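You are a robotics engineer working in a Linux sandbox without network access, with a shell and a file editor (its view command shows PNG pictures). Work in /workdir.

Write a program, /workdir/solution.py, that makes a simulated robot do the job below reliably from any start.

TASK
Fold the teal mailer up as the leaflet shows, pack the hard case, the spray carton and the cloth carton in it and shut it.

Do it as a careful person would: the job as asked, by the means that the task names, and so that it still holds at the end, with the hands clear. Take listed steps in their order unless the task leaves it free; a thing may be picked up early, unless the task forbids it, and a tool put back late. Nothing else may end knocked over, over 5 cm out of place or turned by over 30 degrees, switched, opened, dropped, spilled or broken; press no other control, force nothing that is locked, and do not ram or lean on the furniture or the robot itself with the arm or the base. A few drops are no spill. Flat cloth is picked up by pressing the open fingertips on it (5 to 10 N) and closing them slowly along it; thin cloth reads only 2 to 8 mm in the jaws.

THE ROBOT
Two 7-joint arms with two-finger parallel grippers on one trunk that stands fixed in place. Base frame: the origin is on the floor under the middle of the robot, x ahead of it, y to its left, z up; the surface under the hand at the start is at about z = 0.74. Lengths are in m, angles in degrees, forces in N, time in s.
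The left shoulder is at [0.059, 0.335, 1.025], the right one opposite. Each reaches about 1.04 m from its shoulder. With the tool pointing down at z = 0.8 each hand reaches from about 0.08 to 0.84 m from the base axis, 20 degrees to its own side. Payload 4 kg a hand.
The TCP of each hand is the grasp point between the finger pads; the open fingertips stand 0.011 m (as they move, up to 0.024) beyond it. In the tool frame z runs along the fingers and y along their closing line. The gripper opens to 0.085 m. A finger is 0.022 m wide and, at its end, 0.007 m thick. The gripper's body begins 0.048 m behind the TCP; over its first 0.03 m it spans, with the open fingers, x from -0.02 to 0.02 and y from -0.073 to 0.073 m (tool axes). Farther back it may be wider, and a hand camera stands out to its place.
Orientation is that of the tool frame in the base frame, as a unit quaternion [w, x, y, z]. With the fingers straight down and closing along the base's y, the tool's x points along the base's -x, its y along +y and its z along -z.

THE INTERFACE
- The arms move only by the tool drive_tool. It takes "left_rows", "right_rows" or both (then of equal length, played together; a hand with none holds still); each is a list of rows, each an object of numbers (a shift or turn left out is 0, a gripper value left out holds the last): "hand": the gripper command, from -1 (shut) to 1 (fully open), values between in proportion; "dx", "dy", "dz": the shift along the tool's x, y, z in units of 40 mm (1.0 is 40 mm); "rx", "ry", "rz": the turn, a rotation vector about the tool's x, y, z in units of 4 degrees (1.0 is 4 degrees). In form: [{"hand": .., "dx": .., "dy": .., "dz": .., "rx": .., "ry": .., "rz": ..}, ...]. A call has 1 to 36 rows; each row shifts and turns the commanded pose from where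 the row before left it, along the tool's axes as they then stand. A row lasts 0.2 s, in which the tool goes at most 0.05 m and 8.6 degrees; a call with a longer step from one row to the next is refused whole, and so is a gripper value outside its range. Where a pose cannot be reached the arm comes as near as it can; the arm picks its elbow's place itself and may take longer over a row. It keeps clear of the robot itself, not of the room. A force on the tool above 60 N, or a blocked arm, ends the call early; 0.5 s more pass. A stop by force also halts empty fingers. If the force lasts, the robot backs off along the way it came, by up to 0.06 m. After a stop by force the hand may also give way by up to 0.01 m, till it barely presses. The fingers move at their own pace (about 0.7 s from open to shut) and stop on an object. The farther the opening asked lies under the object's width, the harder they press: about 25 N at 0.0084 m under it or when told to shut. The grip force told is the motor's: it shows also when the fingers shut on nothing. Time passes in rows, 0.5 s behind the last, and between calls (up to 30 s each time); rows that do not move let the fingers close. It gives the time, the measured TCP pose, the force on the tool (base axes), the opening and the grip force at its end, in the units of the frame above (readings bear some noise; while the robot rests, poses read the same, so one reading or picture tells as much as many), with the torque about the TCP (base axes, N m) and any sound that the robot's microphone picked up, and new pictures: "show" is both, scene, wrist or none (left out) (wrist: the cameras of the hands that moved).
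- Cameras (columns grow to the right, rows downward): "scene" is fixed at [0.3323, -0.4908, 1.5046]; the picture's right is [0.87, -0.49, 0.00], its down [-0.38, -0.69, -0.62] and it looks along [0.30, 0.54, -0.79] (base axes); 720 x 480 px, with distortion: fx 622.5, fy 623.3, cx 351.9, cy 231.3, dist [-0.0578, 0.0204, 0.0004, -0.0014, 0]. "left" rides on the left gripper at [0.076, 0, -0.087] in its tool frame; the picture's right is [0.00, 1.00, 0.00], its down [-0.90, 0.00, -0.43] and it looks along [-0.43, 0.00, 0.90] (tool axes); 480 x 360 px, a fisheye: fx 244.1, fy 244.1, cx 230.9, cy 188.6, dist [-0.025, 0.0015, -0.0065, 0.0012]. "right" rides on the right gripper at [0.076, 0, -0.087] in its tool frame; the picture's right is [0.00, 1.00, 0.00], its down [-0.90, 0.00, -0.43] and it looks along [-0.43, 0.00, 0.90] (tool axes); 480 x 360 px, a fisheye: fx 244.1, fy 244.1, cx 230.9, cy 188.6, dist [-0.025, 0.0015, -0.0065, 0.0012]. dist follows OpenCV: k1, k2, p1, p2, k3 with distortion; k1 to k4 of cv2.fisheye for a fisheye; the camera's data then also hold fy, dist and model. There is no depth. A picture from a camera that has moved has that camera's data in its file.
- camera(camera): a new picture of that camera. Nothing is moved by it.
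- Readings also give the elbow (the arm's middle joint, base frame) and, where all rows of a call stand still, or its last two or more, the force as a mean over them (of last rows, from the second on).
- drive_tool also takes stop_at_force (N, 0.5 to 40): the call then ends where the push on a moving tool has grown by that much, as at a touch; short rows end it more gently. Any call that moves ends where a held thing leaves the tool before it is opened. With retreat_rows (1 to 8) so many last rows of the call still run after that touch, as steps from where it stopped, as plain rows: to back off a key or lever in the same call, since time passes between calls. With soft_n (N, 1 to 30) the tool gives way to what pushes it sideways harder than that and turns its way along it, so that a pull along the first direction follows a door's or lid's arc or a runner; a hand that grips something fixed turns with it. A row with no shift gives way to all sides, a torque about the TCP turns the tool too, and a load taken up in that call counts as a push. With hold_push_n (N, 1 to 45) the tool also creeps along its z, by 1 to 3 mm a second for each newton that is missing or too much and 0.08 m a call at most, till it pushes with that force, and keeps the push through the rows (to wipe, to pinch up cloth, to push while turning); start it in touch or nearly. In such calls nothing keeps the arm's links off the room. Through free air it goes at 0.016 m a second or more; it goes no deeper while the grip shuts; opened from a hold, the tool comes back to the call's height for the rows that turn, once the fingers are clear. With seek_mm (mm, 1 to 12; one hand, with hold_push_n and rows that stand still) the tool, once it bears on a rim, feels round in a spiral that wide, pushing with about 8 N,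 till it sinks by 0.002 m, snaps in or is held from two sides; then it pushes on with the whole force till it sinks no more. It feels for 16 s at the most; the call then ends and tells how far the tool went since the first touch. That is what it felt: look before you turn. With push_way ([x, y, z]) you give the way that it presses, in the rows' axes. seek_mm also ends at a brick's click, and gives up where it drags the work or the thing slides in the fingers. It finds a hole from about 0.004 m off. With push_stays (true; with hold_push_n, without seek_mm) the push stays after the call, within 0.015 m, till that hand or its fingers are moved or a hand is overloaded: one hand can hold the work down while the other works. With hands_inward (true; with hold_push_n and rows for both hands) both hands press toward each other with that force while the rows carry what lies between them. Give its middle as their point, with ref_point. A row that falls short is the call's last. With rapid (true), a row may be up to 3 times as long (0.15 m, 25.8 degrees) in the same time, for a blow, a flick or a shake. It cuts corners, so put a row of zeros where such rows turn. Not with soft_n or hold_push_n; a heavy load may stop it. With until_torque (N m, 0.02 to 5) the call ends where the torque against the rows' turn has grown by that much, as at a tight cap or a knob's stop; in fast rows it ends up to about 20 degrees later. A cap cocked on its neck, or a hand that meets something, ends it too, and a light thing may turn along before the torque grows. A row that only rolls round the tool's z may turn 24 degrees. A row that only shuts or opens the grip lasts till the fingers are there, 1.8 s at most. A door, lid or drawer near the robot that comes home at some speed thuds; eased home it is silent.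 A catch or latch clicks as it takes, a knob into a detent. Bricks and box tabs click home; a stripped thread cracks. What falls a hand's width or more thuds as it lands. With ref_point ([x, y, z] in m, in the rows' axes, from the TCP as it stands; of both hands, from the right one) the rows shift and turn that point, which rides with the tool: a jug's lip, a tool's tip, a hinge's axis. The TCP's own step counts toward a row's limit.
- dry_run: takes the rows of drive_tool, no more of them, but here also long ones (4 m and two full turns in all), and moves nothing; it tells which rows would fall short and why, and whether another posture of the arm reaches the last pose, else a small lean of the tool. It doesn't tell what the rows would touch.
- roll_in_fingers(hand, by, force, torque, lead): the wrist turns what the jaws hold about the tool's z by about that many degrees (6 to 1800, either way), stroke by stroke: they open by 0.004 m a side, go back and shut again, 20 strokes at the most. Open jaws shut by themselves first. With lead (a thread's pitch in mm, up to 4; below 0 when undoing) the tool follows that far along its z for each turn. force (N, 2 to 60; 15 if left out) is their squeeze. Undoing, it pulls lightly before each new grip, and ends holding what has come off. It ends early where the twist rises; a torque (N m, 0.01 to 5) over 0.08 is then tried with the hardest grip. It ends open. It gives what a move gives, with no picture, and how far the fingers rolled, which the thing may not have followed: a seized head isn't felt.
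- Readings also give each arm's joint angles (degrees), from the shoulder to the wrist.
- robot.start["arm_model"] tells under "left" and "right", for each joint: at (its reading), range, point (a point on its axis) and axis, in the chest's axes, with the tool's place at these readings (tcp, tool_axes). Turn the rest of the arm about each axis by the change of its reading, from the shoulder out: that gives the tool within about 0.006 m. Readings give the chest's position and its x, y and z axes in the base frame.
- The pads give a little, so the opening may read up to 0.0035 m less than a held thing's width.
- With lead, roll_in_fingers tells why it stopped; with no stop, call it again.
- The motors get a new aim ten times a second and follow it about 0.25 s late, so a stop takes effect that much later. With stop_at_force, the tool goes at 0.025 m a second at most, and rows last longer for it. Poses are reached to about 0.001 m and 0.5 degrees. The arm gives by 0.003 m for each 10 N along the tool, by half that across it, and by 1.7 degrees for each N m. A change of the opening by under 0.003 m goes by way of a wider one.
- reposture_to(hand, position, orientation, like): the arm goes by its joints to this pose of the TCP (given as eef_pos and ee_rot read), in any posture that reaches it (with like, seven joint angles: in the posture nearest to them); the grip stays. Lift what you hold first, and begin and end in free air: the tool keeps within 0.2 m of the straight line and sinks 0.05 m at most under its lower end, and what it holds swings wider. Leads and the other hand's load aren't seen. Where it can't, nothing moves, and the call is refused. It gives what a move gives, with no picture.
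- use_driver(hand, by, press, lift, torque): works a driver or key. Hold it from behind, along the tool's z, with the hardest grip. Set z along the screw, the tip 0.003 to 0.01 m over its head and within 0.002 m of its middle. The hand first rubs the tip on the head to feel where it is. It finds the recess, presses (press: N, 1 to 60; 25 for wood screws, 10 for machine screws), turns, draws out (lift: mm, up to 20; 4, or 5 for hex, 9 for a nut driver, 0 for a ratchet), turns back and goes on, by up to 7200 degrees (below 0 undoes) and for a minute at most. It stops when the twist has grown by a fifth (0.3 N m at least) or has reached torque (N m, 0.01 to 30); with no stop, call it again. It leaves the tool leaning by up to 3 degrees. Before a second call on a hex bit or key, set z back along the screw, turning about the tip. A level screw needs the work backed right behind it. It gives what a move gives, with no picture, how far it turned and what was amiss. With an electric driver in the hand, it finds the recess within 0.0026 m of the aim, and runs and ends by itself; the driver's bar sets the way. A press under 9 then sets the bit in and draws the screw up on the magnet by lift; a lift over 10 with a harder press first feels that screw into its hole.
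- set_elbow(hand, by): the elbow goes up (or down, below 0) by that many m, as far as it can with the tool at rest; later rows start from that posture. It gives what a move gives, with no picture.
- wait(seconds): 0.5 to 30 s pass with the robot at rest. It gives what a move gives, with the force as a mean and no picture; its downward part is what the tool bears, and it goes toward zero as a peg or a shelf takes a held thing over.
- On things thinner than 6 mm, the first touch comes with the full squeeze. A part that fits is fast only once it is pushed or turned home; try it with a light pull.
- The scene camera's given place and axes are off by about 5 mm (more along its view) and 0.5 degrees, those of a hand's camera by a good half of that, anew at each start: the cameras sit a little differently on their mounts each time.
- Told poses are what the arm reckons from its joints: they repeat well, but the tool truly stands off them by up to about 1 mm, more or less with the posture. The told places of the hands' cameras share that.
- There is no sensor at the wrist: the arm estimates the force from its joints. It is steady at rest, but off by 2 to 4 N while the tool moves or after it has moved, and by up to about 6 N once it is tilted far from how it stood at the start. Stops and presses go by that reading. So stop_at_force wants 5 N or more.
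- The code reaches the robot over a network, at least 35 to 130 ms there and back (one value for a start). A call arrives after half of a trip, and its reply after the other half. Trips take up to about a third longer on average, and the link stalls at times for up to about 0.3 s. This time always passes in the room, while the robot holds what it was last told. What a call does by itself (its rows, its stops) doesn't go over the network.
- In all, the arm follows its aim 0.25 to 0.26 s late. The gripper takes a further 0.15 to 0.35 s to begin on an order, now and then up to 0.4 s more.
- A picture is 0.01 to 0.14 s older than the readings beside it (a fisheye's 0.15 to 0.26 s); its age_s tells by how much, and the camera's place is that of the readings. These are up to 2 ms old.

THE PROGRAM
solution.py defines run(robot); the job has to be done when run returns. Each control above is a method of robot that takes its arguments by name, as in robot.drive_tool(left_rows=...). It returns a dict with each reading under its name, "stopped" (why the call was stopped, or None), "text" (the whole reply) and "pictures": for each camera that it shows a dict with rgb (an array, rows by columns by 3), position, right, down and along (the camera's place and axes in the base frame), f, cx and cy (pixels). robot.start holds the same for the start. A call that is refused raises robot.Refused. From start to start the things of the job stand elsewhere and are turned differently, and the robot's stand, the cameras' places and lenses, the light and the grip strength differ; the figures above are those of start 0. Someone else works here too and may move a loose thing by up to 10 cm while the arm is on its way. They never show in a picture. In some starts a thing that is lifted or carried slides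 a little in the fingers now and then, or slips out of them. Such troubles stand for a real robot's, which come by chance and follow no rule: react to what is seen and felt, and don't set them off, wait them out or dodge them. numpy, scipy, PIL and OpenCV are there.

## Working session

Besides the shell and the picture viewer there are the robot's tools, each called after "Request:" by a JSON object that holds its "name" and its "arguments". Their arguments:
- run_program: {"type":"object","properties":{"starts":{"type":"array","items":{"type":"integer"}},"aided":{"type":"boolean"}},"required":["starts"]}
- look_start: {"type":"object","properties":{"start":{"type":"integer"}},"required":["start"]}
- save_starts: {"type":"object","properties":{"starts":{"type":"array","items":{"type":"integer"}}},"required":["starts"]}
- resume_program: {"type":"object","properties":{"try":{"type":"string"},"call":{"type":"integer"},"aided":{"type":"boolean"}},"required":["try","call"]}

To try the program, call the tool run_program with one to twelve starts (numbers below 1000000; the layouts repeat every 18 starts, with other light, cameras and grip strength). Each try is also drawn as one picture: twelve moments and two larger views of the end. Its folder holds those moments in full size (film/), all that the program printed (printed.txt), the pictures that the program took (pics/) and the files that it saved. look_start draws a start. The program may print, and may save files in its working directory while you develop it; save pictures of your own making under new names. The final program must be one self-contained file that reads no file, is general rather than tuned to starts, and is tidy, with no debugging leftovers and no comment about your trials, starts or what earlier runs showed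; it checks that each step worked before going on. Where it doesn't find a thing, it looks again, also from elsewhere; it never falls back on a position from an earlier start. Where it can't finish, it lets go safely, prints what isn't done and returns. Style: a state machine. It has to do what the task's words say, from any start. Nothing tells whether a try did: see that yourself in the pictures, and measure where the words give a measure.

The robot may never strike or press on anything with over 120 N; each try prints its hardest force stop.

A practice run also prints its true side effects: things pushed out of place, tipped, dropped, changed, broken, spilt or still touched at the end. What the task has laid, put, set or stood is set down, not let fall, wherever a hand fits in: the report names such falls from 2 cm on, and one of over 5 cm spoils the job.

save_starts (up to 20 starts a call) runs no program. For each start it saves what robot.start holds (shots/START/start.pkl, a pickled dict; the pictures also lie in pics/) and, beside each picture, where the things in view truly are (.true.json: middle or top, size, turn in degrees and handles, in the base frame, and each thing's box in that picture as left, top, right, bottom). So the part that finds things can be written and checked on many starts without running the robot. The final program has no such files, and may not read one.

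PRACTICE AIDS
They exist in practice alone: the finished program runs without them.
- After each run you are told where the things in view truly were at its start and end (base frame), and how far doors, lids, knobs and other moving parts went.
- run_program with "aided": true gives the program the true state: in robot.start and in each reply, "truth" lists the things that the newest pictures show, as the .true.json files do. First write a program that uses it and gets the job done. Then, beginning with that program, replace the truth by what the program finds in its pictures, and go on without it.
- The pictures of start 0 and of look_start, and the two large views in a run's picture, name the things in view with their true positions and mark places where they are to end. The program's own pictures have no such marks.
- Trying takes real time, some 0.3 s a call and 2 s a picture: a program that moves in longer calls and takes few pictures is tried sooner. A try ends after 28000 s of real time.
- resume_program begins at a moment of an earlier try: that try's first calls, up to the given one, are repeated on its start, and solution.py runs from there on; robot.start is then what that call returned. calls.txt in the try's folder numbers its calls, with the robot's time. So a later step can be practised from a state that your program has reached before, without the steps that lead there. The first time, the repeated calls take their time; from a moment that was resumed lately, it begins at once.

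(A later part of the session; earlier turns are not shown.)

```bash
cd /workdir && ls -la . src dev && cat build.py && cat src/p0_core.py
```

```text
.:
total 72
drwxr-xr-x  8 agent agent  4096 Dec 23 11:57 .
drwxr-xr-x 22 root  root   4096 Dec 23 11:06 ..
-rw-r--r--  1 agent agent   296 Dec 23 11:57 build.py
drwxr-xr-x  2 agent agent  4096 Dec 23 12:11 dev
drwxr-xr-x  2 agent agent  4096 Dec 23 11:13 pics
drwxr-xr-x 29 agent agent  4096 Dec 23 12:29 runs
drwxr-xr-x 20 agent agent  4096 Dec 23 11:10 shots
-rw-r--r--  1 agent agent 27200 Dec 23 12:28 solution.py
drwxr-xr-x  2 agent agent  4096 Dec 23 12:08 src
drwxr-xr-x  3 agent agent  4096 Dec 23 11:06 start0
-rw-r--r--  1 agent agent   975 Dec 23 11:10 tr.py

dev:
total 72
drwxr-xr-x 2 agent agent 4096 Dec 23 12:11 .
drwxr-xr-x 8 agent agent 4096 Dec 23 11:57 ..
-rw-r--r-- 1 agent agent 4892 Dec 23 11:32 base0.py
-rw-r--r-- 1 agent agent  123 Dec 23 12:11 chk.sh
-rw-r--r-- 1 agent agent  303 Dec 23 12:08 dry.py
-rw-r--r-- 1 agent agent 1568 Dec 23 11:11 e1.py
-rw-r--r-- 1 agent agent 1953 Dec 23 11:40 e2.py
-rw-r--r-- 1 agent agent 1691 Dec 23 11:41 e3.py
-rw-r--r-- 1 agent agent 1450 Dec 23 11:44 e4.py
-rw-r--r-- 1 agent agent 5158 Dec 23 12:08 fake.py
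-rw-r--r-- 1 agent agent 2340 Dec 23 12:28 harness.py
-rw-r--r-- 1 agent agent  472 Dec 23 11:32 jl.py
-rw-r--r-- 1 agent agent  914 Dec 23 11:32 kin.py
-rw-r--r-- 1 agent agent  474 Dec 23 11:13 mont.py
-rw-r--r-- 1 agent agent  901 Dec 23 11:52 pinv.py
-rw-r--r-- 1 agent agent 1678 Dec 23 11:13 vis.py

src:
total 36
drwxr-xr-x 2 agent agent  4096 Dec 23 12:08 .
drwxr-xr-x 8 agent agent  4096 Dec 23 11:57 ..
-rw-r--r-- 1 agent agent 10435 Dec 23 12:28 p0_core.py
-rw-r--r-- 1 agent agent  2351 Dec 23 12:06 p1_model.py
-rw-r--r-- 1 agent agent 11965 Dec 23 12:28 p3_job.py
"""build.py E Y steps...  -> aided dev solution.py"""
import sys,glob
src=''.join(open(f).read() for f in sorted(glob.glob('/workdir/src/p*.py')))
open('/workdir/solution.py','w').write(src+open('/workdir/dev/harness.py').read()+'ROOM=(%s,%s)\nSTEPS=%r\n'%(sys.argv[1],sys.argv[2],sys.argv[3:]))
"""Folds the teal mailer, packs the three things in it and shuts it.

Lengths are in mm and angles in degrees. The mailer's own frame has its origin on the table under the
middle of the floor panel: u runs to the right, v toward the lid and w up.
"""
import re
from collections import namedtuple

import cv2
import numpy as np
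from scipy import ndimage
from scipy.spatial.transform import Rotation

HANDS = ("left", "right")
SIDE = {"left": -1, "right": 1}
OTHER = {"left": "right", "right": "left"}
EX, EY, EZ = np.eye(3)
TABLE = 740.0
FAST, BRISK, SLOW, CREEP = 45.0, 25.0, 12.0, 5.0  # mm a row


class Setback(Exception):
    """A step did not go as it should."""


# ---------------------------------------------------------------- geometry

def unit(v):
    v = np.asarray(v, float)
    return v / np.linalg.norm(v, axis=-1, keepdims=True)


def sin(a):
    return np.sin(np.radians(a))


def cos(a):
    return np.cos(np.radians(a))


def bearing(v):
    return float(np.degrees(np.arctan2(v[1], v[0])))


def wrap(a, period=360.0):
    return (a + period / 2) % period - period / 2


def turn(axis, angle):
    return Rotation.from_rotvec(unit(axis) * np.radians(angle)).as_matrix()


def span(a, b, step):
    """Values from a (left out) to b, at most a step apart."""
    return np.linspace(a, b, int(np.ceil(abs(b - a) / step - 1e-9)) + 1)[1:]


def attitude(camera, lean=0.0, toward=0.0):
    """Tool axes: fingers down, the camera at one bearing, then the wrist leant toward another."""
    down = turn(EZ, camera) @ np.diag([1.0, -1.0, -1.0])
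    return turn([-sin(toward), cos(toward), 0], lean) @ down


def fingertip(gap):
    """How far the fingertips stand beyond the TCP at this opening."""
    return np.sqrt(57.15 ** 2 - (gap / 2 - 5.5) ** 2) - 32.9


Aim = namedtuple("Aim", "p R gap pace", defaults=(None, None, None, FAST))
PAUSE = Aim()


def spin(R, to):
    return np.degrees(Rotation.from_matrix(R.T @ to).as_rotvec())


def between(aim, end, share):
    part = Rotation.from_rotvec(share * np.radians(spin(aim.R, end.R))).as_matrix()
    return end._replace(p=aim.p + share * (end.p - aim.p), R=aim.R @ part)


def offset(aim, by, pace=FAST):
    return aim._replace(p=aim.p + by, pace=pace)


class Frame:
    """A frame on the table; with mirror = -1 its u axis and all aims in it are mirrored."""

    def __init__(self, x, y, yaw, mirror=1):
        self.origin = np.array([x, y, TABLE])
        self.axes = turn(EZ, yaw) @ np.diag([mirror, 1.0, 1.0])
        self.mirror = mirror

    def point(self, uvw):
        return self.origin + np.asarray(uvw, float) @ self.axes.T

    def local(self, point):
        return (np.asarray(point, float) - self.origin) @ self.axes

    def aim(self, uvw, R, gap=0.0, pace=FAST, at=(0.0, 0.0)):
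        """The aim that puts the point `at` (tool x, y) of the fingertips' plane on uvw."""
        tcp = np.asarray(uvw, float) - R @ [at[0], at[1], fingertip(gap)]
        return Aim(self.point(tcp), self.axes @ R @ np.diag([1.0, self.mirror, 1.0]), gap, pace)


# ---------------------------------------------------------------- arms

LIMBS = (420.7, 314.4, 309.5)
JOINT_LIMITS = np.array([175, 126, 175, 145, 175, 117, 175])


def shoulder(hand):
    return np.array([60.0, -330.0 * SIDE[hand], 1025.0])


def skeleton(hand, joints):
    """Shoulder, elbow, wrist and TCP, the tool's axes and the joints' axes. Rolls count anticlockwise."""
    points, axes, link = [shoulder(hand)], [], np.eye(3)
    for i, (s, c) in enumerate(zip(sin(joints), cos(joints))):
        axes.append(link[:, 2 - i % 2])
        link = link @ ([[c, 0, s], [0, 1, 0], [-s, 0, c]] if i % 2 else [[c, -s, 0], [s, c, 0], [0, 0, 1]])
        if i % 2:
            points.append(points[-1] + LIMBS[i // 2] * link[:, 2])
    return np.array(points), link * [-1, -1, 1], np.array(axes)


def joints_for(hand, aim, swivel):
    """Joint angles that reach the aim, with the elbow swung from upright by swivel."""
    reach = aim.p - LIMBS[2] * aim.R[:, 2] - shoulder(hand)
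    length, along = np.linalg.norm(reach), unit(reach)
    c = np.clip((LIMBS[0] ** 2 + length ** 2 - LIMBS[1] ** 2) / (2 * LIMBS[0] * length), -1, 0.999)
    upper = along * c + np.sqrt(1 - c * c) * turn(along, swivel) @ unit(EZ - along * along[2])
    angles, link = [], np.eye(3)
    for limb in (upper, unit(reach - LIMBS[0] * upper), aim.R[:, 2]):
        limb = link.T @ limb
        angles += [bearing(limb), np.degrees(np.arccos(np.clip(limb[2], -1, 1)))]
        link = link @ turn(EZ, angles[-2]) @ turn(EY, angles[-1])
    return np.array(angles + [bearing(-link.T @ aim.R[:, 0])])


def awkwardness(hand, joints, aims):
    """Follows the aims as the arm would; high near joint limits or with the elbow low or far to a side."""
    worst = 0.0
    for aim in aims:
        for _ in range(30):
            points, R, axes = skeleton(hand, joints)
            x, y, z = points[1] * [1, -SIDE[hand], 1]
            worst = max(worst, 10 * np.maximum(np.abs(joints) - JOINT_LIMITS + 15, 0)[[0, 2, 4, 5, 6]].sum()
                        + max(0, y - (350 if hand == "left" else 450), 150 - y) + max(0, -x) + 0.1 * (1450 - z))
            error = np.r_[(aim.p - points[3]) / 1000, Rotation.from_matrix(aim.R @ R.T).as_rotvec()]
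            size = max(np.linalg.norm(error[:3]) / 0.04, np.linalg.norm(error[3:]) / 0.2)
            if size < 0.3:
                break
            jacobian = np.c_[np.cross(axes, points[3] - points[[0, 0, 1, 1, 2, 2, 2]]) / 1000, axes].T
            step = jacobian.T @ np.linalg.solve(jacobian @ jacobian.T + 1e-4 * np.eye(6), error / max(1, size))
            joints = joints + np.degrees(step)
    return worst


class Arms:
    """Turns lists of aims into rows and keeps track of the commanded poses."""

    def __init__(self, robot):
        self.robot = robot
        self.reply = robot.start
        self.heard = ""
        self.carrying = False
        self.aim = {hand: self.measured(hand) for hand in HANDS}

    def measured(self, hand):
        w, *xyz = self.reply[hand + "_ee_rot"]
        return Aim(1000 * np.array(self.reply[hand + "_eef_pos"]), Rotation.from_quat([*xyz, w]).as_matrix(),
                   1000 * self.reply[hand + "_gripper_width"])

    def force(self, hand):
        return np.array(self.reply[hand + "_ft_force"], float)

    def shifted(self, hand, by, gap=None, pace=FAST):
        return Aim(self.aim[hand].p + by, None, gap, pace)

    def steps(self, paths):
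        """Cuts the paths, whose aims are reached together, into one set of aims for each row."""
        steps, now = [], {hand: self.aim[hand] for hand in paths}
        for i in range(max(map(len, paths.values()))):
            ends = {hand: Aim(*(old if new is None else new for old, new in zip(now[hand], path[i])))
                    if i < len(path) else now[hand] for hand, path in paths.items()}
            count = int(np.ceil(max(max(np.linalg.norm(end.p - now[hand].p) / end.pace, 1,
                                        np.linalg.norm(spin(now[hand].R, end.R)) / 8.4)
                                    for hand, end in ends.items()) - 1e-6))
            steps += [{hand: between(now[hand], end, (k + 1) / count) for hand, end in ends.items()}
                      for k in range(count)]
            now = ends
        return steps

    def rows(self, hand, aims):
        rows = []
        for last, aim in zip([self.aim[hand]] + aims, aims):
            values = np.r_[(aim.p - last.p) @ last.R / 40, spin(last.R, aim.R) / 4]
            rows.append(dict(zip(("dx", "dy", "dz", "rx", "ry", "rz"), values.round(7).tolist())))
            if aim.gap != last.gap:
                rows[-1]["hand"] = float(np.clip(aim.gap / 42.5 - 1, -1, 1))
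        return rows

    def move(self, paths, **options):
        """Drives the hands through their aims. Returns False if an asked-for touch ended the move."""
        steps = self.steps(paths)
        while steps:
            batch = steps[:36]
            self.reply = self.robot.drive_tool(
                **{hand + "_rows": self.rows(hand, [step[hand] for step in batch]) for hand in paths}, **options)
            self.heard += self.reply["text"]
            stop = self.reply["stopped"]
            if not stop:
                self.aim.update(batch[-1])
                steps = steps[36:]
                continue
            self.aim.update({hand: self.measured(hand) for hand in HANDS})
            if "left the tool" in stop and not self.carrying:
                # Springy card that gives way between the fingers reads like a thing that has left them.
                steps = steps[int(re.search(r"row (\d+)", stop).group(1)) - 1:]
                steps = self.steps({hand: [step[hand] for step in steps] for hand in paths})
            elif "stop_at_force" in options and "left the tool" not in stop:
                return False
            else:
                raise Setback(stop)
        for hand in paths:
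            miss = np.linalg.norm(self.measured(hand).p - self.aim[hand].p)
            if miss > 5 + np.linalg.norm(self.force(hand)):
                self.aim[hand] = self.measured(hand)._replace(gap=self.aim[hand].gap)
                raise Setback("the %s hand fell short by %.0f mm" % (hand, miss))
        return True

    def go(self, hand, *aims, **options):
        return self.move({hand: aims}, **options)

    def wait(self, seconds):
        self.reply = self.robot.wait(seconds=seconds)
        self.heard += self.reply["text"]

    def repose(self, hand, aim, *later):
        """Goes to the aim through free air, in a posture that suits the later aims too."""
        signs = np.array([SIDE[hand], 1, -SIDE[hand], 1, -SIDE[hand], 1, -SIDE[hand]])
        postures = [joints_for(hand, aim, swivel) for swivel in range(-48, 49, 8)]
        costs = [awkwardness(hand, joints, (aim, *later)) for joints in postures]
        halfway = between(self.aim[hand], aim, 0.5)
        if awkwardness(hand, signs * self.reply[hand + "_joint angles"], (halfway, aim, *later)) < min(costs) + 20:
            self.go(hand, halfway, aim)
            return
        *xyz, w = Rotation.from_matrix(aim.R).as_quat().tolist()
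        self.reply = self.robot.reposture_to(hand=hand, position=(aim.p / 1000).tolist(), orientation=[w, *xyz],
                                             like=(signs * postures[np.argmin(costs)]).tolist())
        self.aim[hand] = aim._replace(gap=self.aim[hand].gap)
```

```bash
cd /workdir && cat src/p1_model.py src/p3_job.py dev/harness.py dev/chk.sh dev/fake.py dev/dry.py
```

```text
# ---------------------------------------------------------------- the mailer's shape

Panel = namedtuple("Panel", "parent hinge outward outline")


def make_panels():
    """The flat blank: each panel's parent, a point on its crease, the way it leaves it, and its outline."""
    def both(half):
        return half + [(-u, v) for u, v in reversed(half)]
    panels = {
        "floor": Panel(None, (0, 0), (0, 1), both([(103.2, -56.5), (103.2, 56.5)])),
        "front wall": Panel("floor", (0, -56.5), (0, -1), both([(4, -110), (10, -119), (100, -119), (100, -56.5)])),
        "back wall": Panel("floor", (0, 56.5), (0, 1), both([(100, 56.5), (100, 119.5)])),
        "lid": Panel("back wall", (0, 119.5), (0, 1), both([(92.2, 119.5), (92.2, 229.1)])),
        "tuck flap": Panel("lid", (0, 229.1), (0, 1), both([(85, 229.1), (85, 267), (79, 280), (66, 285.5)]))}
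    for hand, s in SIDE.items():
        for name, parent, outline in (
                ("front ear", "front wall", [(100, -119), (125, -118), (150, -104.5), (150, -59.5), (100, -59.5)]),
                ("back ear", "back wall", [(100, 59.5), (150, 59.5), (150, 104.5), (125, 118), (100, 119)]),
                ("lid wing", "lid", [(92.2, 121), (107, 125), (120, 133), (135, 152), (144, 169), (144, 203),
                                     (92.2, 222)]),
                ("outer wall", "floor", [(103.2, -58), (166.2, -58), (166.2, 58), (103.2, 58)]),
                ("wall top", hand + " outer wall", [(166.2, -58), (173.2, -58), (173.2, 58), (166.2, 58)]),
                ("inner wall", hand + " wall top", [(173.2, -53), (233, -51), (233, 51), (173.2, 53)])):
            panels[hand + " " + name] = Panel(parent, (s * outline[0][0], 0), (s, 0),
                                              [(s * u, v) for u, v in outline][::s])
    return panels


PANELS = make_panels()


def panel_places(pose, folds):
    """For each panel the turn and shift that take its flat (u, v, 0) into the base frame."""
    places = {None: (turn(EZ, pose[2]), np.array([pose[0], pose[1], TABLE + 1.5]))}
    for name, panel in PANELS.items():
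        R, t = places[panel.parent]
        fold = turn([panel.outward[1], -panel.outward[0], 0], folds.get(name, 0.0))
        hinge = np.array([*panel.hinge, 0.0])
        places[name] = R @ fold, t + R @ (hinge - fold @ hinge)
    return places


# ---------------------------------------------------------------- the job

TIP_CORNERS = np.array([(x, s * y, z) for x in (-11, 11) for s in (-1, 1) for y, z in ((7, 0), (13, -6))], float)
OVERHANG = 42.0


def on_face(frame, spot, outward, R, pace=SLOW):
    """The aim at which the shut fingers' foremost corner touches a face at that spot."""
    corners = TIP_CORNERS @ R.T
    return frame.aim(np.asarray(spot) - corners[np.argmin(corners @ outward)], R, pace=pace)


def wall_face(end, angle, u, r):
    """A spot on the outside of the front (end -1) or back (end 1) wall, and the outward direction there."""
    outward = np.array([0, end * sin(angle), -cos(angle)])
    return np.array([u, end * (56.5 + r * cos(angle)), 1.5 + r * sin(angle)]) + 1.5 * outward, outward


class Job:
    def __init__(self, robot):
        self.robot = robot
        self.arms = Arms(robot)

    def frame(self, hand="right"):
        """The mailer's frame, mirrored so that u points to that hand's side."""
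        return Frame(*self.pose, SIDE[hand])

    def unfurl(self):
        self.arms.move({h: [Aim(gap=0.0)] for h in HANDS})
        for hand in HANDS:
            self.arms.repose(hand, Frame(450, 20, -90, SIDE[hand]).aim((200, 0, 250), attitude(135)))

    def slide(self, route):
        """Cages the flat blank by two opposite inside corners and takes it through these poses."""
        middle = (self.pose[2] + route[-1][2]) / 2
        pair = max((1, -1), key=lambda s: abs(sin(middle + 23 * s)))
        seat, carry = {}, {}
        for su in (1, -1):
            sign = np.array([su, su * pair, 0])
            hand = "left" if sin(middle + bearing(sign * [158, 69, 0])) > 0 else "right"
            R = attitude(90 * round((45 * SIDE[hand] - middle) / 90))
            corner = sign * ([150.8, 58.8, 0] + np.abs(R @ [11, 7.5, 0]))
            here, there = self.frame(), Frame(*route[-1])
            beside = corner + 12 * sign
            seat[hand] = [here.aim(beside + 120 * EZ, R), here.aim(beside + 15 * EZ, R), here.aim(beside, R, pace=CREEP),
                          PAUSE, here.aim(corner, R, pace=CREEP)]
            carry[hand] = [Frame(*pose).aim(corner, R, pace=SLOW) for pose in route]
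            carry[hand] += [PAUSE, PAUSE, there.aim(beside, R, pace=CREEP), there.aim(beside + 150 * EZ, R)]
        self.arms.move(seat)
        self.note("seated")  #D
        self.arms.move(carry)

    def align(self):
        self.look()
        goal = np.array([self.edge + 119 - OVERHANG, self.middle, self.pose[2] + wrap(-90 - self.pose[2])])
        n = max(2, int(abs(goal[2] - self.pose[2]) / 5) + 2)
        self.slide(np.linspace(self.pose, goal, n)[1:])
        self.look()

    def press(self, hand, u, v, lean, gap=0.0):
        """Aims that pin the card at (u, v), counted toward that hand's side, to the table."""
        frame, R = self.frame(hand), attitude(0, lean)
        return [frame.aim((u, v, w), R, gap, pace, at=(11, 0)) for w, pace in ((70, FAST), (12, BRISK), (-11, CREEP))]

    def lift_off(self, hand, by=80.0):
        return [self.arms.shifted(hand, 20 * EZ, pace=SLOW), self.arms.shifted(hand, by * EZ)]

    def raise_back(self):
        """Tips the blank over the table's edge to get a finger under the tuck flap, and creases the back wall."""
        arms, left, right = self.arms, self.frame("left"), self.frame("right")
        depth = 0.36 * (self.edge + 109 - self.pose[0]) - 2
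        tip = [left.aim((-25, -116, w), attitude(0), pace=pace) for w, pace in ((120, FAST), (10, BRISK), (-depth, 3))]
        hold = self.press("left", 55, -15, 25)

        def under(angle, depth=25.0):
            R = attitude(90 + angle, np.interp(angle, [20, 70], [70, 50]))
            return right.aim(wall_face(1, angle, 85, 197)[0] + R @ [0, 0, depth], R, 85.0, BRISK, at=(0, 42.5))
        beside, sweep = under(18, -20), [under(angle) for angle in span(18, 84, 7)]
        arms.repose("left", tip[0], *hold, *self.press("left", 205, 0, 10))
        arms.repose("right", beside._replace(p=beside.p + 50 * EZ), *sweep[::3])
        arms.move({"left": tip[1:], "right": [beside]})
        self.note("tipped", "right")  #D
        arms.go("right", under(18))
        arms.go("left", tip[1]._replace(pace=3), *hold)
        self.note("held", "right")  #D
        arms.go("right", *sweep, PAUSE, *sweep[:1:-1], under(32), under(32, -25))
        self.note("back free", "left")  #D
        arms.go("left", *self.lift_off("left"))
        self.look()

    def set_back(self):
        """Folds the back wall far over, so that it springs back to upright."""
        arms, right = self.arms, self.frame("right")
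        lift, push = attitude(180, 45), attitude(180, 20)

        def under(angle, u=67.0):
            spot = wall_face(1, angle, u, 203)[0] + [0, 13 * sin(angle), -18 - 15 * cos(angle)]
            return right.aim(spot, lift, pace=BRISK)

        def over(angle, pace=SLOW):
            return on_face(right, *wall_face(1, angle, -40, 56), push, pace)
        leaning = [on_face(right, *wall_face(1, angle, 67, 195), lift, BRISK) for angle in span(84, 124, 7)]
        arms.repose("right", under(30, 115), under(84), over(130), over(160))
        arms.move({"left": self.press("left", 205, 0, 10, 85.0), "right": [under(30)]})
        arms.go("right", *map(under, span(30, 84, 7)), *leaning)
        arms.go("right", over(128, BRISK), over(143), over(170, 3))
        arms.wait(6)
        arms.go("right", over(177, 3))
        arms.wait(12)
        self.note("back deep", "left")  #D
        arms.go("right", over(150), over(130), *leaning[::-1], under(80), under(70))
        arms.move({"left": self.lift_off("left"), "right": [arms.shifted("right", right.axes @ [130, 0, 0])]})
        self.look()

    def raise_front(self):
        """Lifts the overhanging front wall upright with the right hand, which then keeps hold of it."""
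        arms, right = self.arms, self.frame("right")

        def under(angle, depth=12.0, below=0.0):
            R = attitude(180, 90 - max(53, angle), -90)
            return right.aim(wall_face(-1, angle, 55, 62.5)[0] + R @ [0, -below, depth], R, 30.0, SLOW, at=(0, -15))
        start = under(0, 12, 5)
        beside = start._replace(p=start.p + right.axes @ [0, -12, 0], pace=BRISK)
        grasp = right.aim((55, -56.5, 38), attitude(180, 18), 30.0, SLOW, at=(0, -13.5))
        path = [right.aim((55, -135, 70), attitude(180, 15, -90), 30.0), beside._replace(p=beside.p + 35 * EZ),
                beside, start, *map(under, span(0, 90, 6)), grasp]
        arms.go("right", right.aim((190, -20, 170), attitude(180, 15)))
        arms.repose("right", right.aim((90, -110, 150), attitude(180)), *path)
        arms.move({"left": self.press("left", 60, -15, 25), "right": path[:2]})
        arms.go("right", path[2], PAUSE, *path[3:])
        arms.go("right", right.aim((55, -56.5, 38), attitude(180, 18), 0.0, 3), PAUSE, PAUSE)
        arms.go("left", *self.lift_off("left", 100), self.frame("left").aim((110, -15, 110), attitude(0, 10)))
        arms.repose("left", Frame(self.pose[0] + 20, self.middle, -90, -1).aim((220, 0, 200), attitude(0)))
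        self.look()

    def carry(self, hand, goal):
        """Takes the mailer, pinched by its front wall, to another place on the table."""
        here, there, aim = self.frame(), Frame(*goal), self.arms.aim[hand]
        end = Aim(there.point(here.local(aim.p)), there.axes @ here.axes.T @ aim.R, pace=SLOW)
        self.arms.go(hand, self.arms.shifted(hand, 15 * EZ, pace=SLOW), end._replace(p=end.p + 15 * EZ, pace=BRISK), end)
        self.pose = np.array(goal, float)

    def to_work(self):
        self.carry("right", (510, self.middle - 60, -90))
        self.arms.go("right", self.arms.shifted("right", -6 * EZ, pace=CREEP))
        self.look()

    def fold_ear(self, hand, end, first, last):
        frame = self.frame(hand)

        def behind(angle, r=32.0, w=28.0, pace=SLOW):
            outward = np.array([sin(angle), end * cos(angle), 0])
            spot = np.array([100 + r * cos(angle), end * (56.5 - r * sin(angle)), w]) + 1.5 * outward
            toward = np.interp(angle, [-40, 0, 150], [25, 0, -45] if end > 0 else [0, 0, 20])
            return on_face(frame, spot, outward, attitude(toward, 40 if end > 0 else 30, toward), pace)
        above = behind(first, 40, 78, FAST)
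        self.arms.go(hand, above._replace(p=above.p + frame.axes @ [70, 0, 0]), above, behind(first), *map(behind, span(first, last, 18)))
        self.arms.wait(4)
        self.note("ear held", hand)  #D
        self.arms.go(hand, *map(behind, span(last, 60, 18)), behind(60, 40, 90, BRISK), frame.aim((200, 0, 100), attitude(0, 30)))
        self.note("ear free", hand)  #D

    def fold_ears(self, hand):
        frame = self.frame(hand)
        self.arms.repose(hand, frame.aim((200, 0, 100), attitude(0, 30)), frame.aim((130, 100, 35), attitude(25, 40, 25)),
                         frame.aim((75, 30, 35), attitude(-45, 40, -45)))
        self.fold_ear(hand, 1, -70, 160)
        self.fold_ear(hand, -1, -20, 156)

    def hand_over(self):
        arms, left = self.arms, self.frame("left")
        grasp = left.aim((50, -57.5, 38), attitude(0, 18), 0.0, SLOW)
        arms.repose("left", offset(grasp, left.axes @ [25, -10, 60])._replace(gap=35.0), grasp)
        arms.go("left", Aim(gap=35.0), grasp._replace(gap=35.0), PAUSE, grasp, offset(grasp, -6 * EZ, CREEP))
        arms.go("right", Aim(gap=35.0), *self.lift_off("right", 70), arms.shifted("right", left.axes @ [-110, 0, 70], 0.0))
        self.look()

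    def roll_side(self, hand):
        arms, frame, holder = self.arms, self.frame(hand), OTHER[hand]

        def chain(angle, r):
            outward = np.array([sin(angle), 0, -cos(angle)])
            return np.array([103.2 + r * cos(angle), 0, 1.5 + r * sin(angle)]) + 1.5 * outward

        def under(angle, depth=12.0, below=0.0, pace=SLOW):
            R = attitude(90, 90 - np.clip(angle, 55, 80))
            return frame.aim(chain(angle, 130) + R @ [0, below, depth], R, 30.0, pace, at=(0, 15))

        def tilted(lean):
            return turn(EY, lean) @ attitude(90, 30, -90)

        def at_rim(angle, off=0.0):
            return frame.aim(chain(angle, 130) + tilted(20) @ [0, off, 16], tilted(20), 60.0, BRISK, at=(0, -43))

        def over(angle):
            spot = [103.2 - 52 * sin(angle), 0, 64.5 + 52 * cos(angle) + 1.5 * sin(angle)]
            return frame.aim(spot, tilted(20), 60.0, SLOW, at=(-11, -30 - 9 * cos(angle)))

        def astride(gap, w, lean):
            return frame.aim([104.7 - gap * cos(lean), 0, w], tilted(lean), gap, CREEP, at=(-11, -gap / 2))
        start = under(7)
        beside = start._replace(p=start.p + frame.axes @ [18, 0, 0], pace=BRISK)
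        arms.repose(hand, beside._replace(p=beside.p + frame.axes @ [-20, 0, 110]), beside, under(90), at_rim(45), over(90), astride(10, 30, 0))
        arms.go(hand, beside._replace(p=beside.p + 40 * EZ), beside)
        down = arms.aim[holder]
        arms.go(holder, arms.shifted(holder, 35 * EZ, pace=CREEP))
        arms.go(hand, start)
        arms.move({hand: [under(9)], holder: [down._replace(pace=CREEP)]})
        arms.go(hand, *map(under, span(9, 92, 5)))
        arms.go(hand, *[under(a, pace=BRISK) for a in span(92, 35, 10)], under(35, -25, 0, BRISK))
        first = at_rim(33, 5)
        arms.go(hand, first._replace(p=first.p + 40 * EZ), first, *map(at_rim, span(33, 80, 7)), over(0))
        self.note("side 90", hand)  #D
        arms.go(hand, *map(over, span(0, 90, 12)))
        self.note("over", hand, "scene")  #D
        for gap, w, lean in ((52, 55, 15), (46, 42, 8), (38, 36, 4), (30, 32, 0), (22, 28, 0), (15, 26, 0), (8, 26, 0)):
            arms.go(hand, astride(gap, w, lean), PAUSE, PAUSE)
            self.note("astride %d" % gap, hand)  #D
        arms.go(hand, Aim(gap=50.0), arms.shifted(hand, 70 * EZ, pace=SLOW))
        self.note("side done", hand, "scene")  #D


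import pickle
SHORT = lambda n: ''.join(w[0] for w in n[12:].split()).upper()
class Dev(Job):
    truth = {}
    def peek(s, *cams):
        T = {}
        for c in cams:
            r = s.robot.camera(camera=c)
            for t in r.get('truth') or []: T[t['name']] = t
        s.truth.update(T); return T
    def show(s, T):
        m = T.get('teal mailer')
        return (' M %s %g %g ' % ([round(1000 * v) for v in m['centre']], m['yaw'], m['tilt']) if m else ' ') + ' '.join('%s%.0f' % (SHORT(n), t['now']) for n, t in sorted(T.items()) if abs(t.get('now', 0)) > 1)
    def note(s, tag, *cams):
        if getattr(s.robot, 'cloud', 0) is None: return
        a = s.arms; A = turn(EZ, -90); o = '%s t%.0f' % (tag, a.reply['t'])
        for h in HANDS:
            e = (a.measured(h).p - a.aim[h].p) @ A
            if np.linalg.norm(e) > 1.2 or abs(a.measured(h).gap - a.aim[h].gap) > 0.7: o += ' %s e%s F%s g%.1f' % (h[0].upper(), e.round(0).astype(int).tolist(), (a.force(h) @ A).round(0).astype(int).tolist(), a.measured(h).gap)
        snd = [l[:60] for l in a.heard.split('\n') if 'sound' in l or 'heard' in l or 'click' in l or 'thud' in l]; 
        print((o + s.show(s.peek(*cams))).replace(', ', ','), snd[getattr(s, 'ns', 0):] or ''); s.ns = len(snd)
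    def look(s, *a, **k):
        if getattr(s.robot, 'cloud', 0) is None: return
        T = s.peek('left', 'right')
        if 'teal mailer' not in T: T.update(s.peek('scene'))
        m = T['teal mailer']; c = np.array(m['centre']); u = turn(EZ, m['yaw'])[:, 0]
        sc = sum((np.array(t['pivot']) - c) @ u * (('right' in n) - ('left' in n)) for n, t in T.items() if 'moves' in t)
        s.pose = np.array([1000 * c[0], 1000 * c[1], wrap(m['yaw'] + (180 if sc < 0 else 0))])
        s.folds = {n[12:]: t['now'] for n, t in s.truth.items() if 'now' in t}
        print('look t%.0f' % s.arms.reply['t'] + s.show(T).replace(', ', ','))
    def holding(s, hand, by=0):
        a = s.arms; a.aim[hand] = a.aim[hand]._replace(p=a.aim[hand].p - by * EZ, gap=0.0)
def run(robot):
    j = Dev(robot); j.edge, j.middle = ROOM
    if getattr(robot, 'cloud', 0) is None: j.pose = np.array(robot.pose, float)
    for st in STEPS:
        try: eval('j.' + st + ('' if '(' in st else '()'))
        except Setback as e: print('SETBACK', st, e); j.note('setback', 'scene'); break
cd /workdir; python3 build.py 400 40 "$@" && python3 dev/dry.py 3 q | grep -v "{'[lr]j4': [0-9]*\(, '[lr]j4': [0-9]*\)\?}"
"""offline kinematic stand-in for the robot: pinv joints + clearances"""
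import sys,pickle,numpy as np,traceback
sys.path.insert(0,'/workdir/dev')
from kin import fk,swivel,Rot
from scipy.spatial import cKDTree
LIM=np.array([[-175,175],[-126,126],[-175,175],[2,145],[-175,175],[-117,117],[-175,175]])
def box(x0,x1,y0,y1,h0,h1,s=7):
    g=[np.linspace(a,b,max(2,int(abs(b-a)/s)+1)) for a,b in((x0,x1),(y0,y1),(h0,h1))]
    P=np.stack(np.meshgrid(*g,indexing='ij'),-1); m=np.ones(P.shape[:3],bool); m[1:-1,1:-1,1:-1]=False
    return P[m]
_c={}
def handpts(gap):
    gap=round(gap/5)*5
    if gap not in _c:
        h0=24-(np.sqrt(57.15**2-(gap/2-5.5)**2)-32.9); P=[]
        for s in(1,-1):
            P.append(box(-11,11,s*gap/2,s*(gap/2+7),h0,h0+37)); P.append(box(-11,11,s*gap/2,s*(gap/2+13),h0+6,h0+37))
            for t in np.linspace(0,1,8):
                y=(1-t)*min(73,31+gap/2)+t*62; h=(1-t)*(44+h0)+t*87
                P.append(box(-14-5*t,14+5*t,s*(gap/2*(1-t)),s*y,h-3,h+3))
        P.append(box(-19,19,-62,62,87,105)); P.append(box(60,100,-20,20,105,140)); P.append(box(-54,-32,-20,20,105,145)); P.append(box(38,90,-45,45,150,205))
        a=np.linspace(0,6.28,28)
        for h in np.arange(105,340,10): r=38 if h<160 else 45; P.append(np.c_[r*np.cos(a),r*np.sin(a),0*a+h])
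        P=np.vstack(P); P[:,2]=24-P[:,2]; _c[gap]=P
    return _c[gap]
class Fake:
    class Refused(Exception): pass
    def __init__(s,start,wall=500,quiet=False):
        d=pickle.load(open(f'/workdir/shots/{start}/start.pkl','rb')); s.d=d; s.wall=wall; s.quiet=quiet
        s.q={h:np.array(d[h+'_joint angles'],float) for h in('left','right')}; s.g={h:85. for h in s.q}; s.t=0
        s.c={h:fk(h,s.q[h])[:2] for h in s.q}; s.start={**d,**s.rep()}; s.worst={}; s.cloud=None; s.n=0
    def rep(s):
        r={'t':round(s.t,1),'stopped':None,'text':''}
        for h in s.q:
            p,R=s.c[h]; x=Rot.from_matrix(R).as_quat()
            r.update({h+'_eef_pos':list(p),h+'_ee_rot':[x[3],*x[:3]],h+'_ft_force':[0,0,0],h+'_gripper_width':s.g[h]/1000,h+'_joint angles':list(s.q[h]),h+'_elbow':list(fk(h,s.q[h])[2][3])})
        return r
    def solve(s,h):
        for i in range(3):
            p,R,P,A=fk(h,s.q[h]); J=np.vstack([np.cross(A,p-P).T,A.T]); e=np.r_[s.c[h][0]-p,Rot.from_matrix(s.c[h][1]@R.T).as_rotvec()]
            s.q[h]=s.q[h]+np.degrees(J.T@np.linalg.solve(J@J.T+1e-6*np.eye(6),e))*(0.5 if i==0 else 1)
    def check(s,m):
        pts={};arm={}
        def low(k,v): m[k]=min(m.get(k,1e9),v)
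        for h in s.q:
            p,R,P,A=fk(h,s.q[h]); pts[h]=p*1000+handpts(s.g[h])@R.T; P=P*1000
            t=np.linspace(0,1,12)[:,None]; arm[h]=np.vstack([P[1]+t*(P[3]-P[1]),P[3]+t*(P[5]-P[3]),P[5]+t*(p*1000-130*R[:,2]-P[5])])
            mg=np.minimum(s.q[h]-LIM[:,0],LIM[:,1]-s.q[h]); low(h[0]+'j%d'%(mg.argmin()+1),mg.min())
            low(h[0]+'mast',np.hypot(arm[h][:,0]+80,arm[h][:,1]).min()-80)
        low('wall',min(s.wall-arm['left'][:,1].max()-65,s.wall-pts['left'][:,1].max()))
        if hasattr(s,'room'):
            E,Y=s.room; st=np.array([[E+223,Y-490,z] for z in (780,810,845)])
            low('stack',cKDTree(st).query(arm['right'])[0].min()-50-50); low('table',min(pts[h][pts[h][:,0]>E][:,2].min(initial=999) for h in pts)-740+40)
            low('leaf',min((E+475+0.25*(pts[h][:,2]-740)-pts[h][:,0]).min() for h in pts))
        low('hh',min(99,cKDTree(pts['left']).query(pts['right'],distance_upper_bound=40)[0].min()))
        low('aa',cKDTree(arm['left']).query(arm['right'])[0].min()-95)
    def tell(s,m,what):
        s.n+=1
        st=[f for f in traceback.extract_stack() if f.name not in('move','go','repose','tell','drive_tool','reposture_to','travel')][-1]
        bad={k:round(v) for k,v in m.items() if v<(10 if 'j' in k else 25)}
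        if bad or not s.quiet: print('%3d t%5.1f %-16s L%-4d %-4s'%(s.n,s.t,st.name,st.lineno,what),' '.join('%s sw%3d j7%4d'%(h[0],swivel(h,s.q[h])[0],s.q[h][6]) for h in s.q),bad or '')
    def drive_tool(s,left_rows=None,right_rows=None,**kw):
        rows={h:r for h,r in(('left',left_rows),('right',right_rows)) if r}; m={}; n=max(map(len,rows.values())); assert n<=36
        for i in range(n):
            for h,r in rows.items():
                r=r[i]; p,R=s.c[h]; d=np.array([r.get(k,0) for k in('dx','dy','dz')])*.04; w=np.array([r.get(k,0) for k in('rx','ry','rz')])*4
                assert np.linalg.norm(d)<=.0501 and np.linalg.norm(w)<=8.6
                s.c[h]=(p+R@d,R@Rot.from_rotvec(np.radians(w)).as_matrix()); s.solve(h)
                if 'hand' in r: s.g[h]=(r['hand']+1)*42.5
            s.check(m)
        s.t+=n*.2+.6; s.tell(m,''.join(h[0] for h in rows)); return s.rep()
    def reposture_to(s,hand,position,orientation,like):
        q0=s.q[hand]; m={}
        for t in np.linspace(0,1,15): s.q[hand]=q0+t*(np.array(like)-q0); s.check(m)
        s.c[hand]=(np.array(position),Rot.from_quat([*orientation[1:],orientation[0]]).as_matrix()); s.solve(hand); s.t+=5; s.tell(m,'rp'+hand[0]); return s.rep()
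    def wait(s,seconds): s.t+=seconds; return s.rep()
    def camera(s,camera): return {**s.rep(),'pictures':{camera:s.d['pictures'][camera]}}
import sys; sys.path[:0]=['/workdir','/workdir/dev']
import solution as S, fake
for E,Y,st in ((250,0,1),(400,0,6),(350,100,9))[:int(sys.argv[1])]:
    print('== E',E,Y); S.ROOM=(E,Y+40); r=fake.Fake(st,500+Y,quiet=len(sys.argv)>2); r.pose=(E+77,Y+40,-90); r.room=(E,Y); S.run(r); print('t',round(r.t))
```

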